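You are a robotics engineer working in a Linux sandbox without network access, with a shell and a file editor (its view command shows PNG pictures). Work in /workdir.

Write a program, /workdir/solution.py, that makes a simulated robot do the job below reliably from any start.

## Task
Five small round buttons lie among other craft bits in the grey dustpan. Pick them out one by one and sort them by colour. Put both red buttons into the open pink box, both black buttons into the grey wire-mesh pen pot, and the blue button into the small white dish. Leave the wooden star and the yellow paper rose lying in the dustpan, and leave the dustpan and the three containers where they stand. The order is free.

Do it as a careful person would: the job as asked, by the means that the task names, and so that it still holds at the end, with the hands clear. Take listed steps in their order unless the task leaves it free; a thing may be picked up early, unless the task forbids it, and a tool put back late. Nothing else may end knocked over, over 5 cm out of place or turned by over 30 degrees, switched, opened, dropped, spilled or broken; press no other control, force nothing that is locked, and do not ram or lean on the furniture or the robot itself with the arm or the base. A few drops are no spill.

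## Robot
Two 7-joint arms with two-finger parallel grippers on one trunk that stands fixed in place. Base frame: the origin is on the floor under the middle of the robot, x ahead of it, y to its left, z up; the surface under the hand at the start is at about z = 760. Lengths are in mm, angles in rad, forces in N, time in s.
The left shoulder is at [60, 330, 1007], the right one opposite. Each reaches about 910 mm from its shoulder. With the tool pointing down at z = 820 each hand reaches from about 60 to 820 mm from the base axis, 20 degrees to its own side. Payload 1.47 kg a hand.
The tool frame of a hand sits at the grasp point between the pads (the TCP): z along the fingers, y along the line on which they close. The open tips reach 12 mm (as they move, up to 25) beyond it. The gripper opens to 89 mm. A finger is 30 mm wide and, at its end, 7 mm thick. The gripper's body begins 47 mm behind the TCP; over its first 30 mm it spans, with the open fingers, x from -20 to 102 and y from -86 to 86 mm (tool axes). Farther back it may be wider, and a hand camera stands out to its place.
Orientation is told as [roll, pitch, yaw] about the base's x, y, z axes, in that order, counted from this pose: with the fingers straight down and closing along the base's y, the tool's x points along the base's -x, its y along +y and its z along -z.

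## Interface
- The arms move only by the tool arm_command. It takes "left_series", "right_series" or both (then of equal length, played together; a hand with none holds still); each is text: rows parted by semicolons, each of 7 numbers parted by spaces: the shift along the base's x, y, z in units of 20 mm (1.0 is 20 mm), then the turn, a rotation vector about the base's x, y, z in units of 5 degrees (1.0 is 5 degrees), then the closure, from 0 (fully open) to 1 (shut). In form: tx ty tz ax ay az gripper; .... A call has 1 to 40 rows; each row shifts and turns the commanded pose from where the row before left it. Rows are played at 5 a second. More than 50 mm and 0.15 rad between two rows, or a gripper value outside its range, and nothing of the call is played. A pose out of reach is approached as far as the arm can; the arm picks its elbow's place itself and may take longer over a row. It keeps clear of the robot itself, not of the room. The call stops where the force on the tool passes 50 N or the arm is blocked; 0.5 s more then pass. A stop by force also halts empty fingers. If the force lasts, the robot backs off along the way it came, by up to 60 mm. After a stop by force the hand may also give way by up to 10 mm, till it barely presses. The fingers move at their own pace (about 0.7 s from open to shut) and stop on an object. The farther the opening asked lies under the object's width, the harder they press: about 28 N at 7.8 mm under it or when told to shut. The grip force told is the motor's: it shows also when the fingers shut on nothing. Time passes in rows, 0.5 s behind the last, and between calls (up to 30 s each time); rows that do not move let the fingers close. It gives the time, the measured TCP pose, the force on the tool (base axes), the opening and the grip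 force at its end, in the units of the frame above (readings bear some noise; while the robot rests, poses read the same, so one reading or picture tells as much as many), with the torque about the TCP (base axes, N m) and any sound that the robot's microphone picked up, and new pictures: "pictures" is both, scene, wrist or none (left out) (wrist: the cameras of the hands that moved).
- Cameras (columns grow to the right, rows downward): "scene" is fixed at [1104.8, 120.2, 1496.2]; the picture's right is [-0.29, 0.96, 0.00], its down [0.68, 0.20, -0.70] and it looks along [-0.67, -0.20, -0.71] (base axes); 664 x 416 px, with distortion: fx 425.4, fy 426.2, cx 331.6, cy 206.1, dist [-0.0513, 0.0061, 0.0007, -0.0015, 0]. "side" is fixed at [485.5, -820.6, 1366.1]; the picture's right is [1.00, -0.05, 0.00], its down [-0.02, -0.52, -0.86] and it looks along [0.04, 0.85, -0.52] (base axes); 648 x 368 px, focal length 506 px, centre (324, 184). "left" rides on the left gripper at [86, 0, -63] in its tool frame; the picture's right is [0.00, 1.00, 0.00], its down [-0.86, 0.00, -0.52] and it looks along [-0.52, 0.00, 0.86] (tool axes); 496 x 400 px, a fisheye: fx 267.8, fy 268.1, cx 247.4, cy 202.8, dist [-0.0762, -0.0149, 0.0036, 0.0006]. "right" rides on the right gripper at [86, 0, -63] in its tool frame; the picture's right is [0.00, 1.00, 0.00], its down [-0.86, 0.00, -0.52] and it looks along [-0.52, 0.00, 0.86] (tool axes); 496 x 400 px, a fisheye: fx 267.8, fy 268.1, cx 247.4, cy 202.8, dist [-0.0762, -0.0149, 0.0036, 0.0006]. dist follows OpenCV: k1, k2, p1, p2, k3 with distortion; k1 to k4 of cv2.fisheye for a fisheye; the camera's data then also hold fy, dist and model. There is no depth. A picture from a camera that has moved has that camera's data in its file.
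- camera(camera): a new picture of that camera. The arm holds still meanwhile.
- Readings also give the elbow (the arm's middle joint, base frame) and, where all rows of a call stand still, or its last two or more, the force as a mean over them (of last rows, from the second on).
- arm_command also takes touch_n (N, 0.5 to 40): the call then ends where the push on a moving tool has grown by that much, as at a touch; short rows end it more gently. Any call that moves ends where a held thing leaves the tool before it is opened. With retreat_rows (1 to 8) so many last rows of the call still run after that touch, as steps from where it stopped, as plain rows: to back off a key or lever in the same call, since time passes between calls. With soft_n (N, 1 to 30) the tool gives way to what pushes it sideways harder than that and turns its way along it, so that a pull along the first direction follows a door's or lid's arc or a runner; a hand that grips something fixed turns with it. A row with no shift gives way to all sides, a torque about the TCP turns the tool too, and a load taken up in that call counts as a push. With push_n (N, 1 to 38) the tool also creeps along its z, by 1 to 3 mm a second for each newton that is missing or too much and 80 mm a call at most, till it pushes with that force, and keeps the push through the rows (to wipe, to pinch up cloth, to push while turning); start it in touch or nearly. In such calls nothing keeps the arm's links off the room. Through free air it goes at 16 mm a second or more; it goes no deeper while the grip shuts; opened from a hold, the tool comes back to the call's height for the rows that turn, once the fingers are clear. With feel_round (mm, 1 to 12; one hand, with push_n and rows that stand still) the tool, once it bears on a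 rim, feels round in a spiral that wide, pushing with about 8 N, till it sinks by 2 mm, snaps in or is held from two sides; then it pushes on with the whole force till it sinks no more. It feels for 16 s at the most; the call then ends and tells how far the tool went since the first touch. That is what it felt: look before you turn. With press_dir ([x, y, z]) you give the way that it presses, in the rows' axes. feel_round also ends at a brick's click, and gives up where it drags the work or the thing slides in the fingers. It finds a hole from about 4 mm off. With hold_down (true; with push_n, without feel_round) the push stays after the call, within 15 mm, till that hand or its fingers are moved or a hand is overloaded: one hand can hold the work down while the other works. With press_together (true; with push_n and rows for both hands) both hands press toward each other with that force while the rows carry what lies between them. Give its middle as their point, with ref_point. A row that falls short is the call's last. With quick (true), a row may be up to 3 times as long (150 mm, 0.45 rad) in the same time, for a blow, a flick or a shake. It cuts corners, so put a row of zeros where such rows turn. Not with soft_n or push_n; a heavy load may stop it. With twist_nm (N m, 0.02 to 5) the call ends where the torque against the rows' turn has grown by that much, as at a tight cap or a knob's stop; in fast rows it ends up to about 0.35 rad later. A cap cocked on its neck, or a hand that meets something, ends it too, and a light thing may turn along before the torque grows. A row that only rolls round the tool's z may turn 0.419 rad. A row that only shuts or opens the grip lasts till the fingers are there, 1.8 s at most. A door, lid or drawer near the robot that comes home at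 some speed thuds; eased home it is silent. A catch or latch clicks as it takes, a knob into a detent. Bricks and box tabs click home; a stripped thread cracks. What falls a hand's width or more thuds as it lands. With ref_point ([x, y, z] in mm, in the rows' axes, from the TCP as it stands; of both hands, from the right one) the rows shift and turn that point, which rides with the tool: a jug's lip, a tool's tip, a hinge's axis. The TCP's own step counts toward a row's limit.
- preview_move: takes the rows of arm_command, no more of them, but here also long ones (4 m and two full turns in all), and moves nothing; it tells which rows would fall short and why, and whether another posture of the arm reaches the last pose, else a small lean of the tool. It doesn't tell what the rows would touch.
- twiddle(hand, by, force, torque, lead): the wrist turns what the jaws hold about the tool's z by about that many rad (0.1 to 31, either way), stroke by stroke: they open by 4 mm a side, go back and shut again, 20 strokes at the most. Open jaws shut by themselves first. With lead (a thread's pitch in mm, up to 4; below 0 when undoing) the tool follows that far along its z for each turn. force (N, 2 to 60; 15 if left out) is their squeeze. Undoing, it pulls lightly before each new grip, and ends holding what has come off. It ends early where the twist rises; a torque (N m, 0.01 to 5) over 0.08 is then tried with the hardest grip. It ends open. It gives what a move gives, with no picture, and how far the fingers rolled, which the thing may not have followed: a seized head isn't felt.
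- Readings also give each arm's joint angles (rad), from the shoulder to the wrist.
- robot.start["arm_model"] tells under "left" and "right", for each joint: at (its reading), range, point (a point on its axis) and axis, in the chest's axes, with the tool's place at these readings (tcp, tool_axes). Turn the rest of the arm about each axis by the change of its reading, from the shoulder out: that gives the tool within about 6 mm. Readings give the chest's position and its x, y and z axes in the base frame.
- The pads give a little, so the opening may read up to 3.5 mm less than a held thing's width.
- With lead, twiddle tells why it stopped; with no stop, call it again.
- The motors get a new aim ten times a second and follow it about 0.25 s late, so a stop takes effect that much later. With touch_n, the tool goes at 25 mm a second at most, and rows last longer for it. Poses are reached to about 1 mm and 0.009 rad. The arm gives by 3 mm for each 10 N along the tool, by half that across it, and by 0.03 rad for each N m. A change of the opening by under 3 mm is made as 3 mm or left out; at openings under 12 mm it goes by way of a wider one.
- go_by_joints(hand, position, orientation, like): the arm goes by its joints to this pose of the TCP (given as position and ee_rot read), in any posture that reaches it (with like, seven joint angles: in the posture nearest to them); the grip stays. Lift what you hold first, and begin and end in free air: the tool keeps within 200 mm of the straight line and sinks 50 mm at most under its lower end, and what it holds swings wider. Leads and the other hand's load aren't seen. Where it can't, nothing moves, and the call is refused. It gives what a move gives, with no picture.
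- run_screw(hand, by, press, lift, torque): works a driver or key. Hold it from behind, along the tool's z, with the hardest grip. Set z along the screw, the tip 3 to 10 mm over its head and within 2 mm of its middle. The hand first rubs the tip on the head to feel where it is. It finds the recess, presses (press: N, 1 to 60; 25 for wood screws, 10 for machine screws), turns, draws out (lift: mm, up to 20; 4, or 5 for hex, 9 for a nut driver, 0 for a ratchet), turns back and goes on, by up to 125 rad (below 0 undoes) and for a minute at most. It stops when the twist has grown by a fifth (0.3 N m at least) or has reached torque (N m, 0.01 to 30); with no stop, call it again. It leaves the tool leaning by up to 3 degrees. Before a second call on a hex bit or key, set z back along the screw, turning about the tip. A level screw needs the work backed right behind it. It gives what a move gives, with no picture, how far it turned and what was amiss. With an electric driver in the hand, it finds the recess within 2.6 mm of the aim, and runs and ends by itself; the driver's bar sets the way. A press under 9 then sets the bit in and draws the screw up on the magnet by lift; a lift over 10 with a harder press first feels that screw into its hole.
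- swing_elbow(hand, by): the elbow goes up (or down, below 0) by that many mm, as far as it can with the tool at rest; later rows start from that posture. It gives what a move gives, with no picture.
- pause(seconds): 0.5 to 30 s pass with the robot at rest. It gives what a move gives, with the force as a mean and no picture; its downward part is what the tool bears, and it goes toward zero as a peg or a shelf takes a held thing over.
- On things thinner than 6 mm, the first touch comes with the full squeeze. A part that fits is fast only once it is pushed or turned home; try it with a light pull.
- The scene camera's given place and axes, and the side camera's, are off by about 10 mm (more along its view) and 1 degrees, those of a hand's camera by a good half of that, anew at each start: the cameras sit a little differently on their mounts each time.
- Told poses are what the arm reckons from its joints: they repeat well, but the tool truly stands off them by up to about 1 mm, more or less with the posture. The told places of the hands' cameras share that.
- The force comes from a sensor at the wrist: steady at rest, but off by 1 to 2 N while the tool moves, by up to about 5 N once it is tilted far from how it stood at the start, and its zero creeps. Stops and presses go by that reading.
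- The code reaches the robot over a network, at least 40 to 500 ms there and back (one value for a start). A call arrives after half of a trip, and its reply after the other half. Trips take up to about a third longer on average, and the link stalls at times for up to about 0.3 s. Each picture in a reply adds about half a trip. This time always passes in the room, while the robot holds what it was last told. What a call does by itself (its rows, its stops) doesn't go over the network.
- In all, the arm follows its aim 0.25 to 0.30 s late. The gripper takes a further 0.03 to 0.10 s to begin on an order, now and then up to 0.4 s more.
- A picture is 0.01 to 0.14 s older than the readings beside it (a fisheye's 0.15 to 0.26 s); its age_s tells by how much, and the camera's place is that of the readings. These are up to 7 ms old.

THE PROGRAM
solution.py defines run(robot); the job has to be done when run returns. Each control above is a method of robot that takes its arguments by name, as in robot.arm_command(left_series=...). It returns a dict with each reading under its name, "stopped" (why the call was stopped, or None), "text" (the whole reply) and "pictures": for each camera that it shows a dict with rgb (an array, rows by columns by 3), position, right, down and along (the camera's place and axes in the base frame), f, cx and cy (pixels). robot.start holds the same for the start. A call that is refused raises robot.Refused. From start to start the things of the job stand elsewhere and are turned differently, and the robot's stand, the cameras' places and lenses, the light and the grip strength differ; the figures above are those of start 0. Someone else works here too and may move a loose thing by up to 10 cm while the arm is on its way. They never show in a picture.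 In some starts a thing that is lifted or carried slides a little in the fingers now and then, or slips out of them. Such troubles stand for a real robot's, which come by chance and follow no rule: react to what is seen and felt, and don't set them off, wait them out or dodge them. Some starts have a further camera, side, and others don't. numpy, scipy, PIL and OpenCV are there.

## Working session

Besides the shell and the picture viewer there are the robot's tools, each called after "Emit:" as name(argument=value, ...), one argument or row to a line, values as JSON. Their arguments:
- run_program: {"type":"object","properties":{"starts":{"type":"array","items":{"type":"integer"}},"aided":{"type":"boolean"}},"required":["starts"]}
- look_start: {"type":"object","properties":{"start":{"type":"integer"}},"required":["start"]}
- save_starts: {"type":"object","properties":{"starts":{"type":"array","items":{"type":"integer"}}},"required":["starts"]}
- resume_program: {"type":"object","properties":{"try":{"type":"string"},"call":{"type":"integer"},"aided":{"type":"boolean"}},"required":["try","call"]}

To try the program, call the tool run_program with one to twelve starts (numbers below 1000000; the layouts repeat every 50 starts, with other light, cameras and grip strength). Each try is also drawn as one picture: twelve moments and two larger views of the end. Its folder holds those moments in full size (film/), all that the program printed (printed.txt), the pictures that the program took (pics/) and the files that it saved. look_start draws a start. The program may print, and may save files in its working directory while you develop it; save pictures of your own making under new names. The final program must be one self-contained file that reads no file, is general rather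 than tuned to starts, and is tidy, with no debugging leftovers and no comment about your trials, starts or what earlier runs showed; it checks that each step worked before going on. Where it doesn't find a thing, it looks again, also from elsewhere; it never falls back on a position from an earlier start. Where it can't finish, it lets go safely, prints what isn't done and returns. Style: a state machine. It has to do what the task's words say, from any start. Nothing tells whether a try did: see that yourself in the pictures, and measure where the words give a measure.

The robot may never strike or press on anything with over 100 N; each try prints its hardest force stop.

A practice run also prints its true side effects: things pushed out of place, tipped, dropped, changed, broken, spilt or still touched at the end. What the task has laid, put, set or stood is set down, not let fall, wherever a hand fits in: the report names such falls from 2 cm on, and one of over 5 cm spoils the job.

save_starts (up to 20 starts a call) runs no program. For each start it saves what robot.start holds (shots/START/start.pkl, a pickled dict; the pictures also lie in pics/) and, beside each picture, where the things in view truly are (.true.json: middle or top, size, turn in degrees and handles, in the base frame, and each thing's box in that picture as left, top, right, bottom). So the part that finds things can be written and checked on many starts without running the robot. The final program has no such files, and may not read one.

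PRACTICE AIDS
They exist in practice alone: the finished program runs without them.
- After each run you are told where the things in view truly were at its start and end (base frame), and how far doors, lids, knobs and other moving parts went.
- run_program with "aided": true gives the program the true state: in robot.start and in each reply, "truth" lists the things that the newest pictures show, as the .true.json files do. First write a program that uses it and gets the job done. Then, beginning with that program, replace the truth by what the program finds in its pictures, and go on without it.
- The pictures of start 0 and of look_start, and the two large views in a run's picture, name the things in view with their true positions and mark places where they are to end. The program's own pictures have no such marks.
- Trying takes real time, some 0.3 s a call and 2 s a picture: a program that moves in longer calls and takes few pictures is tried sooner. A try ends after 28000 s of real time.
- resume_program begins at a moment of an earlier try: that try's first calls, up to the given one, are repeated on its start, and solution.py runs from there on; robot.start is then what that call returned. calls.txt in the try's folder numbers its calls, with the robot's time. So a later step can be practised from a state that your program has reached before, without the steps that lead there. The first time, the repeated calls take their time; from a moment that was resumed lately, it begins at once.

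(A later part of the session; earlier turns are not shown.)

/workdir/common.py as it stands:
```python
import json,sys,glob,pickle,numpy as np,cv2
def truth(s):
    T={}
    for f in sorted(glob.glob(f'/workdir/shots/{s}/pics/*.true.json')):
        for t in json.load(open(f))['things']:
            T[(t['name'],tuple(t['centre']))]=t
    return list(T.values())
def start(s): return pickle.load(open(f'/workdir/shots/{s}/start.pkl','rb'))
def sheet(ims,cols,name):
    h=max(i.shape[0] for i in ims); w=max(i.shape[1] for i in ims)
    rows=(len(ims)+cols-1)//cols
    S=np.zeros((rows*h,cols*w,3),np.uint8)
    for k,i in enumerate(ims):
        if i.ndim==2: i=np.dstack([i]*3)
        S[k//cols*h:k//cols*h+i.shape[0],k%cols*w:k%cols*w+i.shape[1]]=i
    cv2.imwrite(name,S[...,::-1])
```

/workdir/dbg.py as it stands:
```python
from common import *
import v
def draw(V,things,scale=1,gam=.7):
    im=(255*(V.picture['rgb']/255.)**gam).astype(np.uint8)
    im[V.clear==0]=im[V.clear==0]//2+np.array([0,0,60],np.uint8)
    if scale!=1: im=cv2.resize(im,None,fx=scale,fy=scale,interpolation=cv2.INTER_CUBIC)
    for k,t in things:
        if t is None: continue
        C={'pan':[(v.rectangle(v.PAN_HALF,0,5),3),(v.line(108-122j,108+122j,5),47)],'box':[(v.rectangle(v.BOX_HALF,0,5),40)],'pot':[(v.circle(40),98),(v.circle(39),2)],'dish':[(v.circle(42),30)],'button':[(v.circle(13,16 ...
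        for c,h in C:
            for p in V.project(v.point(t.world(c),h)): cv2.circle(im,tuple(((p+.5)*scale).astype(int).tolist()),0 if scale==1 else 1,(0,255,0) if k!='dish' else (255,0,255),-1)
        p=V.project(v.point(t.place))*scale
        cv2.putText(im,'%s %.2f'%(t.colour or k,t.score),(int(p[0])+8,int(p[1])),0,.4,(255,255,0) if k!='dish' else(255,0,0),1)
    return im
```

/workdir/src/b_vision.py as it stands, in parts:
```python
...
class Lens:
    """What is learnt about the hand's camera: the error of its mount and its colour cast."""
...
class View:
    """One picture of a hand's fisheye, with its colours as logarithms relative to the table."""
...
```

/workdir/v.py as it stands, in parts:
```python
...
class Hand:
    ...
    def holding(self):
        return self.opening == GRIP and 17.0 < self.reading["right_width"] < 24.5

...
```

Emit:
run_program(
  starts=[1],
  aided=true,
)

```text
start 1: the program ran to its end; ended at 255 s after 109 calls; force stops 0; side effects: button was dropped, not set down; button was let fall 11 cm into its place; picture: runs/006_start1/film.png
truly, at the start (base frame, mm): button middle [480.0, 72.0, 765.0], turned -90.0 degrees; gift box middle [640.0, 22.0, 780.0], turned -90.0 degrees; button middle [360.0, 72.0, 765.0], turned -90.0 degrees; button middle [360.0, 2.0, 766.0], turned -90.0 degrees; pen pot middle [576.0, -195.0, 809.0], turned -173.0 degrees; button middle [420.0, 12.0, 766.0], turned -90.0 degrees; button middle [480.0, 2.0, 766.0], turned -90.0 degrees; bead dish middle [751.0, -196.0, 775.0], turned -48.0 degrees; masking tape roll middle [470.0, -350.0, 769.0], turned -90.0 degrees; dustpan middle [420.0, 80.0, 792.0], turned -90.0 degrees; rolled paper rose middle [420.0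, 87.0, 769.0], turned -90.0 degrees; wooden star middle [520.0, 40.0, 766.0], turned -90.0 degrees
truly, at the end (base frame, mm): button middle [641.0, 26.0, 764.0], turned -123.0 degrees; gift box middle [640.0, 22.0, 780.0], turned -90.0 degrees; button middle [594.0, 37.0, 764.0], turned -169.0 degrees; button middle [569.0, -190.0, 769.0], turned -119.0 degrees; pen pot middle [577.0, -196.0, 809.0], turned -175.0 degrees; button middle [580.0, -199.0, 766.0], turned -109.0 degrees; button middle [753.0, -196.0, 770.0], turned -118.0 degrees; bead dish middle [751.0, -196.0, 775.0], turned -48.0 degrees; masking tape roll middle [470.0, -350.0, 769.0], turned -90.0 degrees; dustpan middle [420.0, 80.0, 792.0], turned -90.0 degrees; wooden star middle [520.0, 41.0, 766.0], turned -90.0 degrees; cardboard base middle [399.0, 628.0, 765.0], turned 0.0 degrees; rolled paper rose middle [420.0, 88.0, 769.0], turned -90.0 degrees; green paper sheet middle [700.0, -418.0, 762.0], its own corners [[591.0, -273.0, 761.0], [599.0, -568.0, 770.0], [809.0, -561.0, 774.0], [801.0, -267.0, 761.0]], 100% lying open
truly, parts that move: glue gun stand turns from 0 (shut) to 95 (open) degrees: 0.2 at the start, 0.2 to 0.2 on the way, 0.2 at the end
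the red button left the fingers
the red button left the fingers
all buttons sorted
cpu 18 misses 0
```

```bash
cd /workdir; d=$(ls -d runs/*_start1 | tail -1); grep -v '^   *[0-9]* [0-9.]* \[.* $' $d/trace.txt | sed 's/np.complex128//g; s/np.float64//g' | cut -c1-210 | head -120
```

```text
START None 
SURVEY None 
IDENTIFY None 
      locate pan (421.9+17.5j) 90 score 0.91 err 1.9 
      locate pan (118.8+143.8j) 179 score 0.65 err 326.8 WRONG
      locate pan (426.2+18.8j) 91 score 0.71 err 6.5 
      locate pan (160+256.2j) 182 score 0.55 err 353.3 WRONG
      things {'pan': ((420+17j), 1.0)} Thing(place=(875-275j), yaw=-1.8325957145940461, score=1.0, colour=None)
CALIBRATE None 
      locate pan (417.5+15.8j) 89 score 0.76 err 2.8 
      mount [-1.2 -2.2  3.9] [-0.22 -0.24 -0.35] True
IDENTIFY None 
      locate pan (418.1+18.8j) 90 score 0.92 err 2.6 
      locate pan (117.5+180j) 180 score 0.67 err 343.6 WRONG
      locate pan (434.4+19.4j) 91 score 0.73 err 14.6 WRONG
      locate pan (156.2+256.2j) 182 score 0.55 err 356.1 WRONG
      locate box (394.4-508.8j) 88 score 0.51 err 584.8 WRONG
      locate box (641.9+21.9j) 90 score 0.62 err 1.9 
      locate box (641.2+23.8j) 90 score 0.61 err 2.2 
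      locate box (638.8+21.2j) 90 score 0.65 err 1.5 
      locate pot (576-193.5j) 0 score 0.57 err 1.5 
      locate pot (579-202j) 0 score 0.63 err 7.6 
      locate pot (575-196j) 0 score 0.68 err 1.4 
      locate pot (753-198.5j) 0 score 0.38 err 177.0 
      locate dish (319+180.5j) 0 score 0.55 err 573.0 WRONG
      locate dish (754-197j) 0 score 0.83 err 3.2 
      locate dish (752.5-196.5j) 0 score 0.80 err 1.6 
      locate dish (752.5-198j) 0 score 0.76 err 2.5 
      things {'pan': ((420+17j), 1.0), 'box': ((640+22j), 1.0), 'pot': ((576-195j), 1.0), 'dish': ((751-196j), 1.0), 'bottle': ((875-264j), 0.17)} Thing(place=(875-275j), yaw=-1.8325957145940461, score=1.0, col
CHOOSE None 
      locate pan (420+18.9j) 90 score 0.79 err 1.9 
      locate box (635-10.5j) 94 score 0.47 err 32.9 
      locate pot (581-203j) 0 score 0.59 err 9.4 WRONG
REACH ('black', (420.6+12.5j)) 
      grasp at Pose(tip=array([419.94391765,  11.51250132, 763.5       ]), heading=(0.7596670110990886), lean=(0j))
GRASP ('black', (420.6+12.5j)) [[480.0, 72.0, 765.0, 0], [360.0, 72.0, 765.0, 0], [360.0, 2.0, 766.0, 0], [420.0, 12.0, 766.0, 0], [480.0, 2.0, 766.0, 0]]
CARRY ('black', (420.6+12.5j)) 
      locate pot (575.5-192.5j) 0 score 0.60 err 2.5 
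      locate pan (417.5+20.8j) 90 score 0.64 err 4.5 
      locate box (637.5+24.5j) 89 score 0.56 err 3.5 
      locate pot (575.5-192.5j) 0 score 0.60 err 2.5 
      locate dish (730.5-226.5j) 0 score 0.45 err 36.7 
LOWER ('black', (420.6+12.5j)) 
      locate pot (576.5-196j) 0 score 0.59 err 1.1 
RELEASE ('black', (420.6+12.5j)) 
      locate pot (575.5-193j) 0 score 0.60 err 2.1 
CHOOSE ('black', (420.6+12.5j)) 
      locate pan (420+18.2j) 90 score 0.80 err 1.2 
      locate box (635-9.9j) 90 score 0.47 err 32.3 
      locate pot (579-203.5j) 0 score 0.61 err 9.0 WRONG
REACH ('black', (359.9+2.3j)) 
      grasp at Pose(tip=array([359.76293846,   1.62825067, 763.5       ]), heading=(0.8366228412927093), lean=(0j))
GRASP ('black', (359.9+2.3j)) [[480.0, 72.0, 765.0, 0], [360.0, 72.0, 765.0, 0], [360.0, 2.0, 766.0, 0], [579.0, -198.0, 766.0, 0], [480.0, 2.0, 766.0, 0]]
CARRY ('black', (359.9+2.3j)) 
      locate pot (576-193j) 0 score 0.61 err 2.0 
      locate pan (415+19.5j) 90 score 0.63 err 5.6 
      locate box (636.9+23.2j) 89 score 0.57 err 3.4 
      locate pot (576-193j) 0 score 0.61 err 2.0 
      locate dish (732-227.5j) 0 score 0.46 err 36.8 
LOWER ('black', (359.9+2.3j)) 
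      locate pot (577-197j) 0 score 0.61 err 2.2 
RELEASE ('black', (359.9+2.3j)) 
      locate pot (580.5-197j) 0 score 0.61 err 3.6 
CHOOSE ('black', (359.9+2.3j)) 
      locate pan (418.8+18.9j) 90 score 0.80 err 2.3 
      locate box (634.4-9.9j) 90 score 0.45 err 32.4 
      locate pot (581-203.5j) 0 score 0.61 err 8.5 WRONG
REACH ('blue', (480.9+2.9j)) 
      grasp at Pose(tip=array([479.61206293,   1.9752375 , 763.5       ]), heading=(0.6692184681243266), lean=(0j))
GRASP ('blue', (480.9+2.9j)) [[480.0, 72.0, 765.0, 0], [360.0, 73.0, 765.0, 0], [569.0, -190.0, 769.0, 15], [580.0, -199.0, 766.0, 0], [480.0, 2.0, 766.0, 0]]
CARRY ('blue', (480.9+2.9j)) 
      locate dish (752-197j) 0 score 0.71 err 1.4 
      locate box (636.9+23.9j) 90 score 0.54 err 3.6 
      locate pot (677.5-76j) 0 score 0.14 err 156.5 
      locate dish (752-197j) 0 score 0.71 err 1.4 
LOWER ('blue', (480.9+2.9j)) 
      locate dish (752.5-196.5j) 0 score 0.61 err 1.6 
RELEASE ('blue', (480.9+2.9j)) 
      locate dish (752-196.5j) 0 score 0.69 err 1.1 
CHOOSE ('blue', (480.9+2.9j)) 
      locate pan (420.6+18.9j) 90 score 0.79 err 2.0 
      locate box (630.6-10.5j) 92 score 0.47 err 33.8 
      locate pot (582-204j) 0 score 0.61 err 9.4 WRONG
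REACH ('red', (480.9+73.8j)) 
      grasp at Pose(tip=array([480.4837464 ,  72.12812468, 763.5       ]), heading=(1.2883015675871254), lean=(0j))
GRASP ('red', (480.9+73.8j)) [[480.0, 72.0, 765.0, 0], [360.0, 73.0, 765.0, 0], [569.0, -190.0, 769.0, 15], [580.0, -199.0, 766.0, 0], [753.0, -196.0, 770.0, 0]]
CARRY ('red', (480.9+73.8j)) 
DROPPED ('red', (480.9+73.8j)) [[479.0, 74.0, 765.0, 0], [360.0, 73.0, 765.0, 0], [569.0, -190.0, 769.0, 15], [580.0, -199.0, 766.0, 0], [753.0, -196.0, 770.0, 0]]
CHOOSE ('red', (480.9+73.8j)) 
      locate pan (440.6+18.9j) 90 score 0.64 err 20.7 WRONG
      locate box (640.6+22.6j) 90 score 0.71 err 0.9 
      locate pot (579-206j) 0 score 0.58 err 10.2 WRONG
REACH ('red', (479.5+75.2j)) 
      grasp at Pose(tip=array([479.16764916,  74.21113519, 763.5       ]), heading=(1.291708740586517), lean=(0j))
GRASP ('red', (479.5+75.2j)) [[479.0, 74.0, 765.0, 0], [360.0, 73.0, 765.0, 0], [569.0, -190.0, 769.0, 15], [580.0, -199.0, 766.0, 0], [753.0, -196.0, 770.0, 0]]
CARRY ('red', (479.5+75.2j)) 
      locate box (641.2+25.8j) 90 score 0.70 err 4.0 
      locate pan (379.4+50.8j) 162 score 0.51 err 52.8 WRONG
      locate box (641.9+25.8j) 91 score 0.67 err 4.2 
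      locate pot (581.5-195j) 0 score 0.53 err 4.6 
      locate dish (755.5-199.5j) 0 score 0.70 err 5.7 
LOWER ('red', (479.5+75.2j)) 
      locate box (642.5+22j) 90 score 0.67 err 2.5 
RELEASE ('red', (479.5+75.2j)) 
      locate box (639.4+25.1j) 90 score 0.69 err 3.2 
CHOOSE ('red', (479.5+75.2j)) 
      locate pan (420.6+18.9j) 90 score 0.80 err 2.0 
      locate box (633.8-9.2j) 91 score 0.46 err 31.9 
      locate pot (579-204j) 0 score 0.62 err 8.2 WRONG
      locate pan (420.6+18.2j) 90 score 0.80 err 1.4 
      locate box (631.2+48.9j) 90 score 0.26 err 28.3 
      locate pot (492-92.5j) 0 score 0.02 err 133.9 
REACH ('red', (360.9+73.9j)) 
      grasp at Pose(tip=array([360.43142699,  72.56631072, 763.5       ]), heading=(1.1923127217601304), lean=(0j))
GRASP ('red', (360.9+73.9j)) [[641.0, 26.0, 764.0, 0], [360.0, 73.0, 765.0, 0], [569.0, -190.0, 769.0, 15], [580.0, -199.0, 766.0, 0], [753.0, -196.0, 770.0, 0]]
CARRY ('red', (360.9+73.9j)) 
DROPPED ('red', (360.9+73.9j)) [[641.0, 26.0, 764.0, 0], [594.0, 37.0, 764.0, 180], [569.0, -190.0, 769.0, 15], [580.0, -199.0, 766.0, 0], [753.0, -196.0, 770.0, 0]]
CHOOSE ('red', (360.9+73.9j)) 
      locate pan (415+16.4j) 92 score 0.69 err 5.0 
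      locate box (641.2+23.9j) 91 score 0.66 err 2.3 
```

```bash
cd /workdir; d=runs/006_start1; grep -n -B9 -A3 '^DROPPED' $d/trace.txt | grep -v locate | cut -c1-190; ls $d/pics/*right.png | wc -l; ls -l --time-style=full-iso $d | awk '{print $5,$7,$9}'; grep -A14 -m1 '^GRASP' $d/trace.txt | grep -v locate | cut -c1-130
```

```text
150-   65 152.2 [481.4, 73.9, 837.5] w 35.6 Fz 0.4 P  
151-      grasp at Pose(tip=array([480.4837464 ,  72.12812468, 763.5       ]), heading=np.float64(1.2883015675871254), lean=np.complex128(0j))
152-GRASP ('red', np.complex128(480.9+73.8j)) [[480.0, 72.0, 765.0, 0], [360.0, 73.0, 765.0, 0], [569.0, -190.0, 769.0, 15], [580.0, -199.0, 766.0, 0], [753.0, -196.0, 770.0, 0]]
153-   66 154.5 [480.4, 72.7, 802.0] w 35.6 Fz 0.4   
154-   67 156.9 [480.8, 71.6, 788.5] w 35.6 Fz 1.0  stopped in row 9 (right hand): the force on the tool changed by as much as was asked; the commanded  
155-   68 158.2 [480.8, 71.9, 789.7] w 22.0 Fz 2.8   
156-   69 159.4 [480.4, 71.6, 798.3] w 22.0 Fz 0.0   
157-CARRY ('red', np.complex128(480.9+73.8j)) 
158-   70 161.2 [500.8, 65.5, 910.1] w 11.5 Fz 0.1 P stopped in row 5 (right hand): the held thing left the tool; the commanded pose is now the measured  
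159:DROPPED ('red', np.complex128(480.9+73.8j)) [[479.0, 74.0, 765.0, 0], [360.0, 73.0, 765.0, 0], [569.0, -190.0, 769.0, 15], [580.0, -199.0, 766.0, 0], [753.0, -196.0, 770.0, 0]]
160-   71 162.8 [500.8, 65.6, 909.9] w 35.6 Fz 0.1   
161-CHOOSE ('red', np.complex128(480.9+73.8j)) 
162-   72 164.6 [501.2, 65.6, 950.2] w 35.6 Fz 0.2 P  
--
207-   93 211.5 [360.9, 74.1, 835.9] w 35.6 Fz 0.3 P  
208-      grasp at Pose(tip=array([360.43142699,  72.56631072, 763.5       ]), heading=np.float64(1.1923127217601304), lean=np.complex128(0j))
209-GRASP ('red', np.complex128(360.9+73.9j)) [[641.0, 26.0, 764.0, 0], [360.0, 73.0, 765.0, 0], [569.0, -190.0, 769.0, 15], [580.0, -199.0, 766.0, 0], [753.0, -196.0, 770.0, 0]]
210-   94 213.6 [360.7, 72.4, 802.5] w 35.6 Fz 0.5   
211-   95 216.1 [360.5, 72.9, 788.9] w 35.6 Fz 1.1  stopped in row 9 (right hand): the force on the tool changed by as much as was asked; the commanded  
212-   96 217.5 [360.4, 72.8, 789.5] w 21.6 Fz 2.3   
213-   97 218.8 [360.9, 72.3, 798.6] w 21.6 Fz 0.4   
214-CARRY ('red', np.complex128(360.9+73.9j)) 
215-   98 222.3 [632.6, 24.2, 910.1] w 11.5 Fz 0.1 P stopped in row 13 (right hand): the held thing left the tool; the commanded pose is now the measured 
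216:DROPPED ('red', np.complex128(360.9+73.9j)) [[641.0, 26.0, 764.0, 0], [594.0, 37.0, 764.0, 180], [569.0, -190.0, 769.0, 15], [580.0, -199.0, 766.0, 0], [753.0, -196.0, 770.0, 0]]
217-   99 223.6 [632.6, 24.2, 910.0] w 35.6 Fz 0.2   
218-CHOOSE ('red', np.complex128(360.9+73.9j)) 
219-  100 225.0 [632.4, 23.8, 949.6] w 35.6 Fz 0.5 P  
49
  
2466 00:00:00.000000000 calls.txt
4096 16:27:01.904248426 film
1455950 00:00:00.000000000 film.png
29592218 16:26:16.732246521 log.pkl
4096 16:26:11.028246280 pics
99 16:26:16.714233322 printed.txt
48023 16:17:11.586178076 solution.py
15804 16:26:16.714233322 trace.txt
GRASP ('black', np.complex128(420.6+12.5j)) [[480.0, 72.0, 765.0, 0], [360.0, 72.0, 765.0, 0], [360.0, 2.0, 766.0, 0], [420.0, 12.
   15 50.9 [419.8, 11.4, 801.4] w 36.0 Fz 0.2   
   16 53.3 [420.1, 11.6, 789.2] w 36.0 Fz 0.9  stopped in row 9 (right hand): the force on the tool changed by as much as was aske
   17 54.8 [420.2, 11.4, 789.8] w 21.6 Fz 2.4   
   18 56.0 [419.8, 11.4, 799.3] w 21.6 Fz 0.0   
CARRY ('black', np.complex128(420.6+12.5j)) 
   19 59.4 [576.3, -195.9, 945.0] w 21.6 Fz 0.2 P  
LOWER ('black', np.complex128(420.6+12.5j)) 
   20 61.0 [575.8, -191.9, 909.5] w 21.6 Fz 0.2   
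   21 61.9 [575.2, -192.9, 909.0] w 21.6 Fz 0.4   
```

View /workdir/runs/006_start1/film.png

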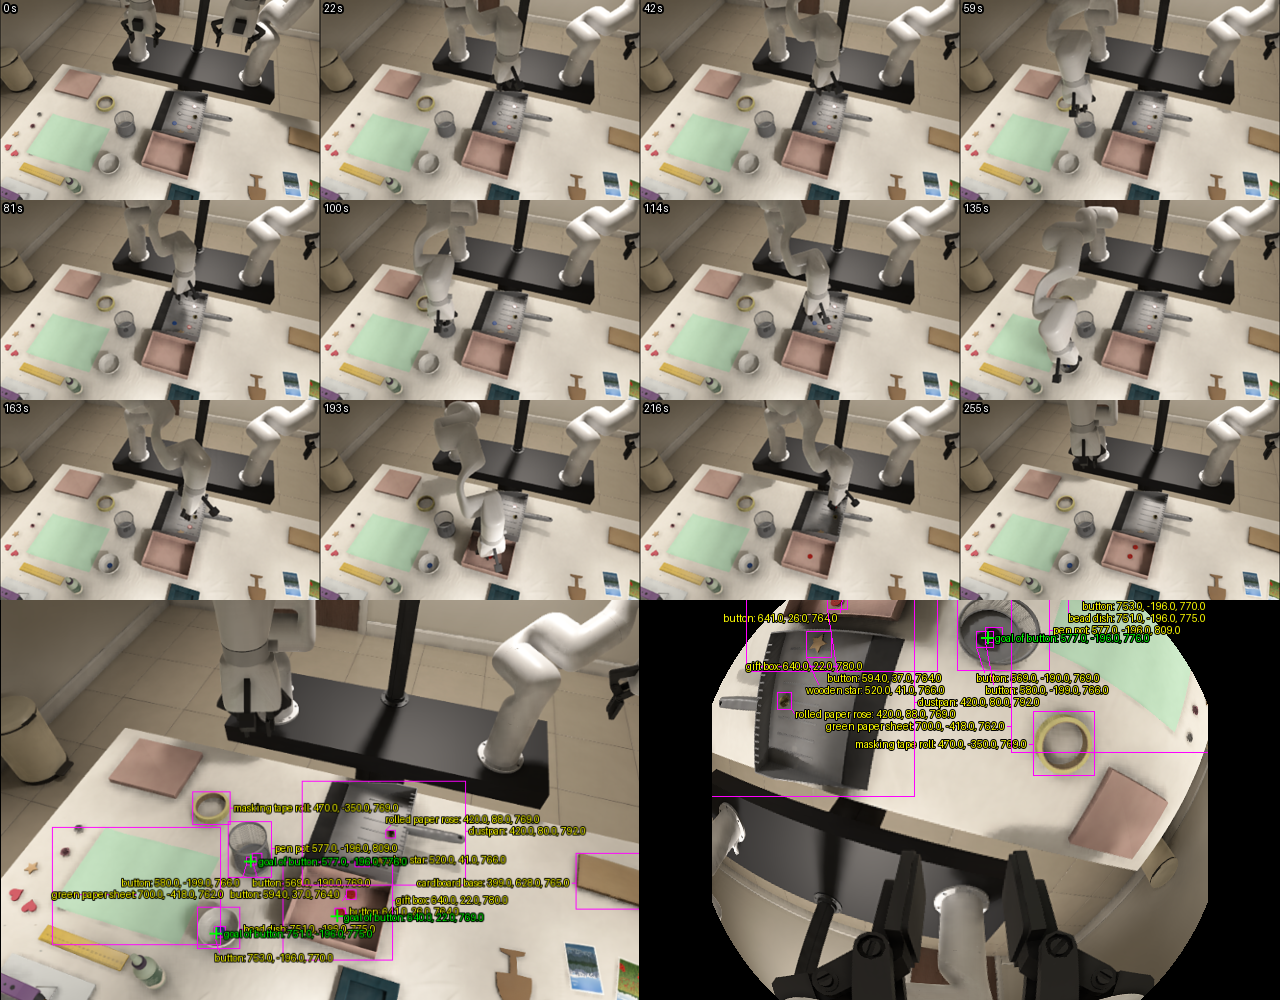

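```bash
cd /workdir; cat >> dbg.py <<'E'
def load(d):
    D=pickle.load(open(d+'/log.pkl','rb')); lens=v.Lens(); lens.mount=D['mount']; lens.cast=D['cast']
    out=[]
    for i,e in enumerate(D['log']):
        if e['pic'] is not None and i>0:
            w=e['r']['right_width']; V=v.View(e['pic'],lens,w,17<w<24.5 and e['r']['right_gripper_force']>5)
            V.i=i; V.e=e; V.run=d.split('/')[-1]; out.append(V)
    return out
E
python3 - <<'E'
from dbg import *
Vs=load('runs/006_start1')
out=[]
for V in Vs:
    if V.e['state'] in('carry','lower','release') and 17<V.e['r']['right_width']<24.5:
        im=(255*(V.picture['rgb'][215:315,190:310]/255.)**.55).astype(np.uint8); im=cv2.resize(im,None,fx=2.5,fy=2.5,interpolation=cv2.INTER_CUBIC)
        cv2.putText(im,'%d %s %.1f'%(V.i,V.e['state'],V.e['r']['right_width']),(5,15),0,.5,(0,0,255),1); out.append(im)
sheet(out,6,'pics/a.png')
E
grep -A4 '^LOWER' runs/006_start1/trace.txt | head -3 | cut -c1-100; grep -B3 '^RELEASE' runs/006_start1/trace.txt | cut -c1-100
```

```text
LOWER ('black', np.complex128(420.6+12.5j)) 
   20 61.0 [575.8, -191.9, 909.5] w 21.6 Fz 0.2   
   21 61.9 [575.2, -192.9, 909.0] w 21.6 Fz 0.4   
      locate pot (576.5-196j) 0 score 0.59 err 1.1 
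   23 66.5 [576.2, -196.8, 843.7] w 21.6 Fz 0.2   
   24 68.1 [577.1, -195.5, 835.3] w 21.6 Fz 0.3   
RELEASE ('black', np.complex128(420.6+12.5j)) 
--
      locate pot (577-197j) 0 score 0.61 err 2.2 
   40 100.1 [577.9, -196.4, 844.0] w 22.0 Fz 0.3   
   41 101.8 [576.1, -197.0, 834.0] w 22.0 Fz 0.5   
RELEASE ('black', np.complex128(359.9+2.3j)) 
--
      locate dish (752.5-196.5j) 0 score 0.61 err 1.6 
   57 134.8 [752.5, -197.1, 801.6] w 21.6 Fz 0.4   
   58 136.8 [753.2, -196.3, 794.2] w 21.6 Fz 1.1  stopped in row 7 (right hand): the force on the to
RELEASE ('blue', np.complex128(480.9+2.9j)) 
--
      locate box (642.5+22j) 90 score 0.67 err 2.5 
   84 191.1 [642.1, 25.5, 797.6] w 21.6 Fz 0.7   
   85 193.1 [642.1, 26.1, 788.5] w 21.6 Fz 0.8  stopped in row 7 (right hand): the force on the tool
RELEASE ('red', np.complex128(479.5+75.2j)) 
```

View /workdir/pics/a.png

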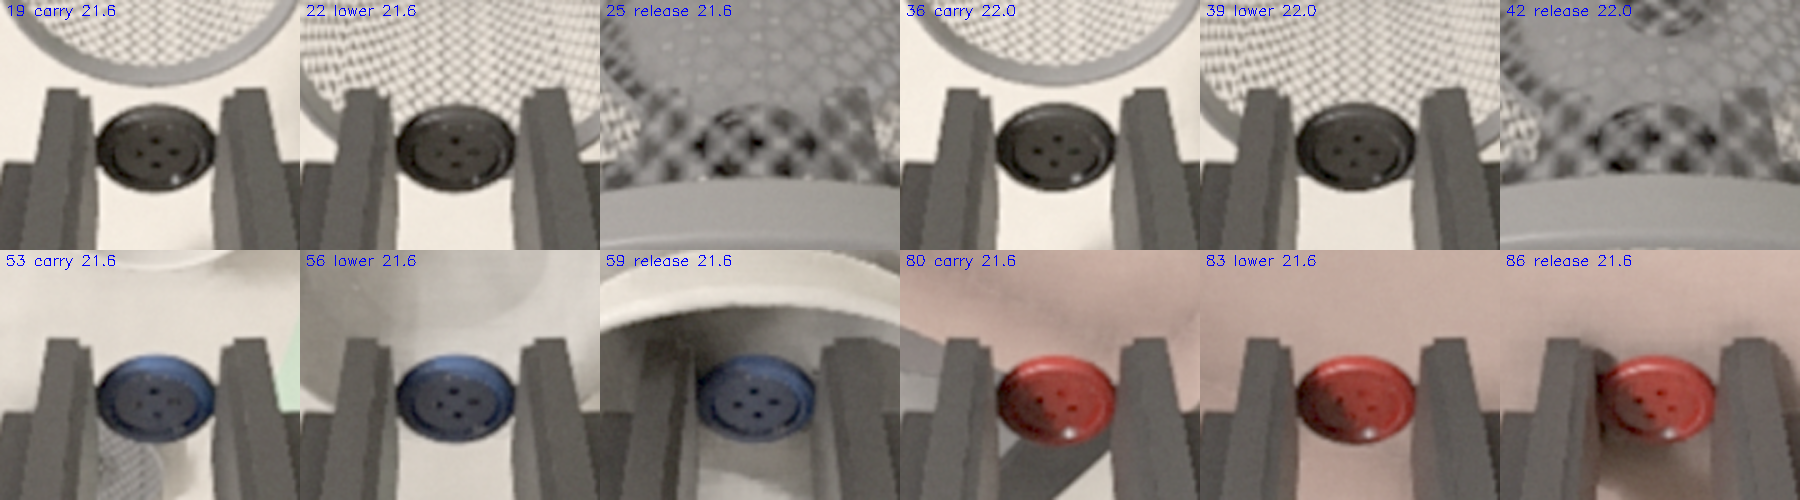

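```bash
cd /workdir; sed -n '86,90p' runs/006_start1/calls.txt; printf 'def run(robot):\n    robot.pause(seconds=0.5)\n' > solution.py
```

```text
86 194.1 s arm_command
87 195.6 s arm_command
88 197.7 s arm_command
89 200.3 s arm_command
90 203.4 s arm_command
```

Emit:
resume_program(
  try="runs/006_start1",
  call=89,
)

```text
start 1: the program ran to its end; ended at 202 s after 1 calls; force stops 0; side effects: none; picture: runs/007_start1/film.png
truly, at the start (base frame, mm): button middle [480.0, 72.0, 765.0], turned -90.0 degrees; gift box middle [640.0, 22.0, 780.0], turned -90.0 degrees; button middle [360.0, 72.0, 765.0], turned -90.0 degrees; button middle [360.0, 2.0, 766.0], turned -90.0 degrees; pen pot middle [576.0, -195.0, 809.0], turned -173.0 degrees; button middle [420.0, 12.0, 766.0], turned -90.0 degrees; button middle [480.0, 2.0, 766.0], turned -90.0 degrees; bead dish middle [751.0, -196.0, 775.0], turned -48.0 degrees; masking tape roll middle [470.0, -350.0, 769.0], turned -90.0 degrees; dustpan middle [420.0, 80.0, 792.0], turned -90.0 degrees; rolled paper rose middle [420.0, 87.0, 769.0], turned -90.0 degrees; wooden star middle [520.0, 40.0, 766.0], turned -90.0 degrees
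truly, at the end (base frame, mm): button middle [641.0, 26.0, 764.0], turned -123.0 degrees; gift box middle [640.0, 22.0, 780.0], turned -90.0 degrees; button middle [360.0, 73.0, 765.0], turned -90.0 degrees; button middle [569.0, -190.0, 769.0], turned -119.0 degrees; pen pot middle [577.0, -196.0, 809.0], turned -175.0 degrees; button middle [580.0, -199.0, 766.0], turned -109.0 degrees; button middle [753.0, -196.0, 770.0], turned -118.0 degrees; bead dish middle [751.0, -196.0, 775.0], turned -48.0 degrees; dustpan middle [420.0, 80.0, 792.0], turned -90.0 degrees; rolled paper rose middle [420.0, 87.0, 769.0], turned -90.0 degrees; wooden star middle [520.0, 41.0, 766.0], turned -90.0 degrees; cardboard base middle [399.0, 628.0, 765.0], turned 0.0 degrees; masking tape roll middle [470.0, -350.0, 769.0], turned -90.0 degrees
truly, parts that move: glue gun stand turns from 0 (shut) to 95 (open) degrees: 0.2 at the start, 0.2 to 0.2 on the way, 0.2 at the end
```

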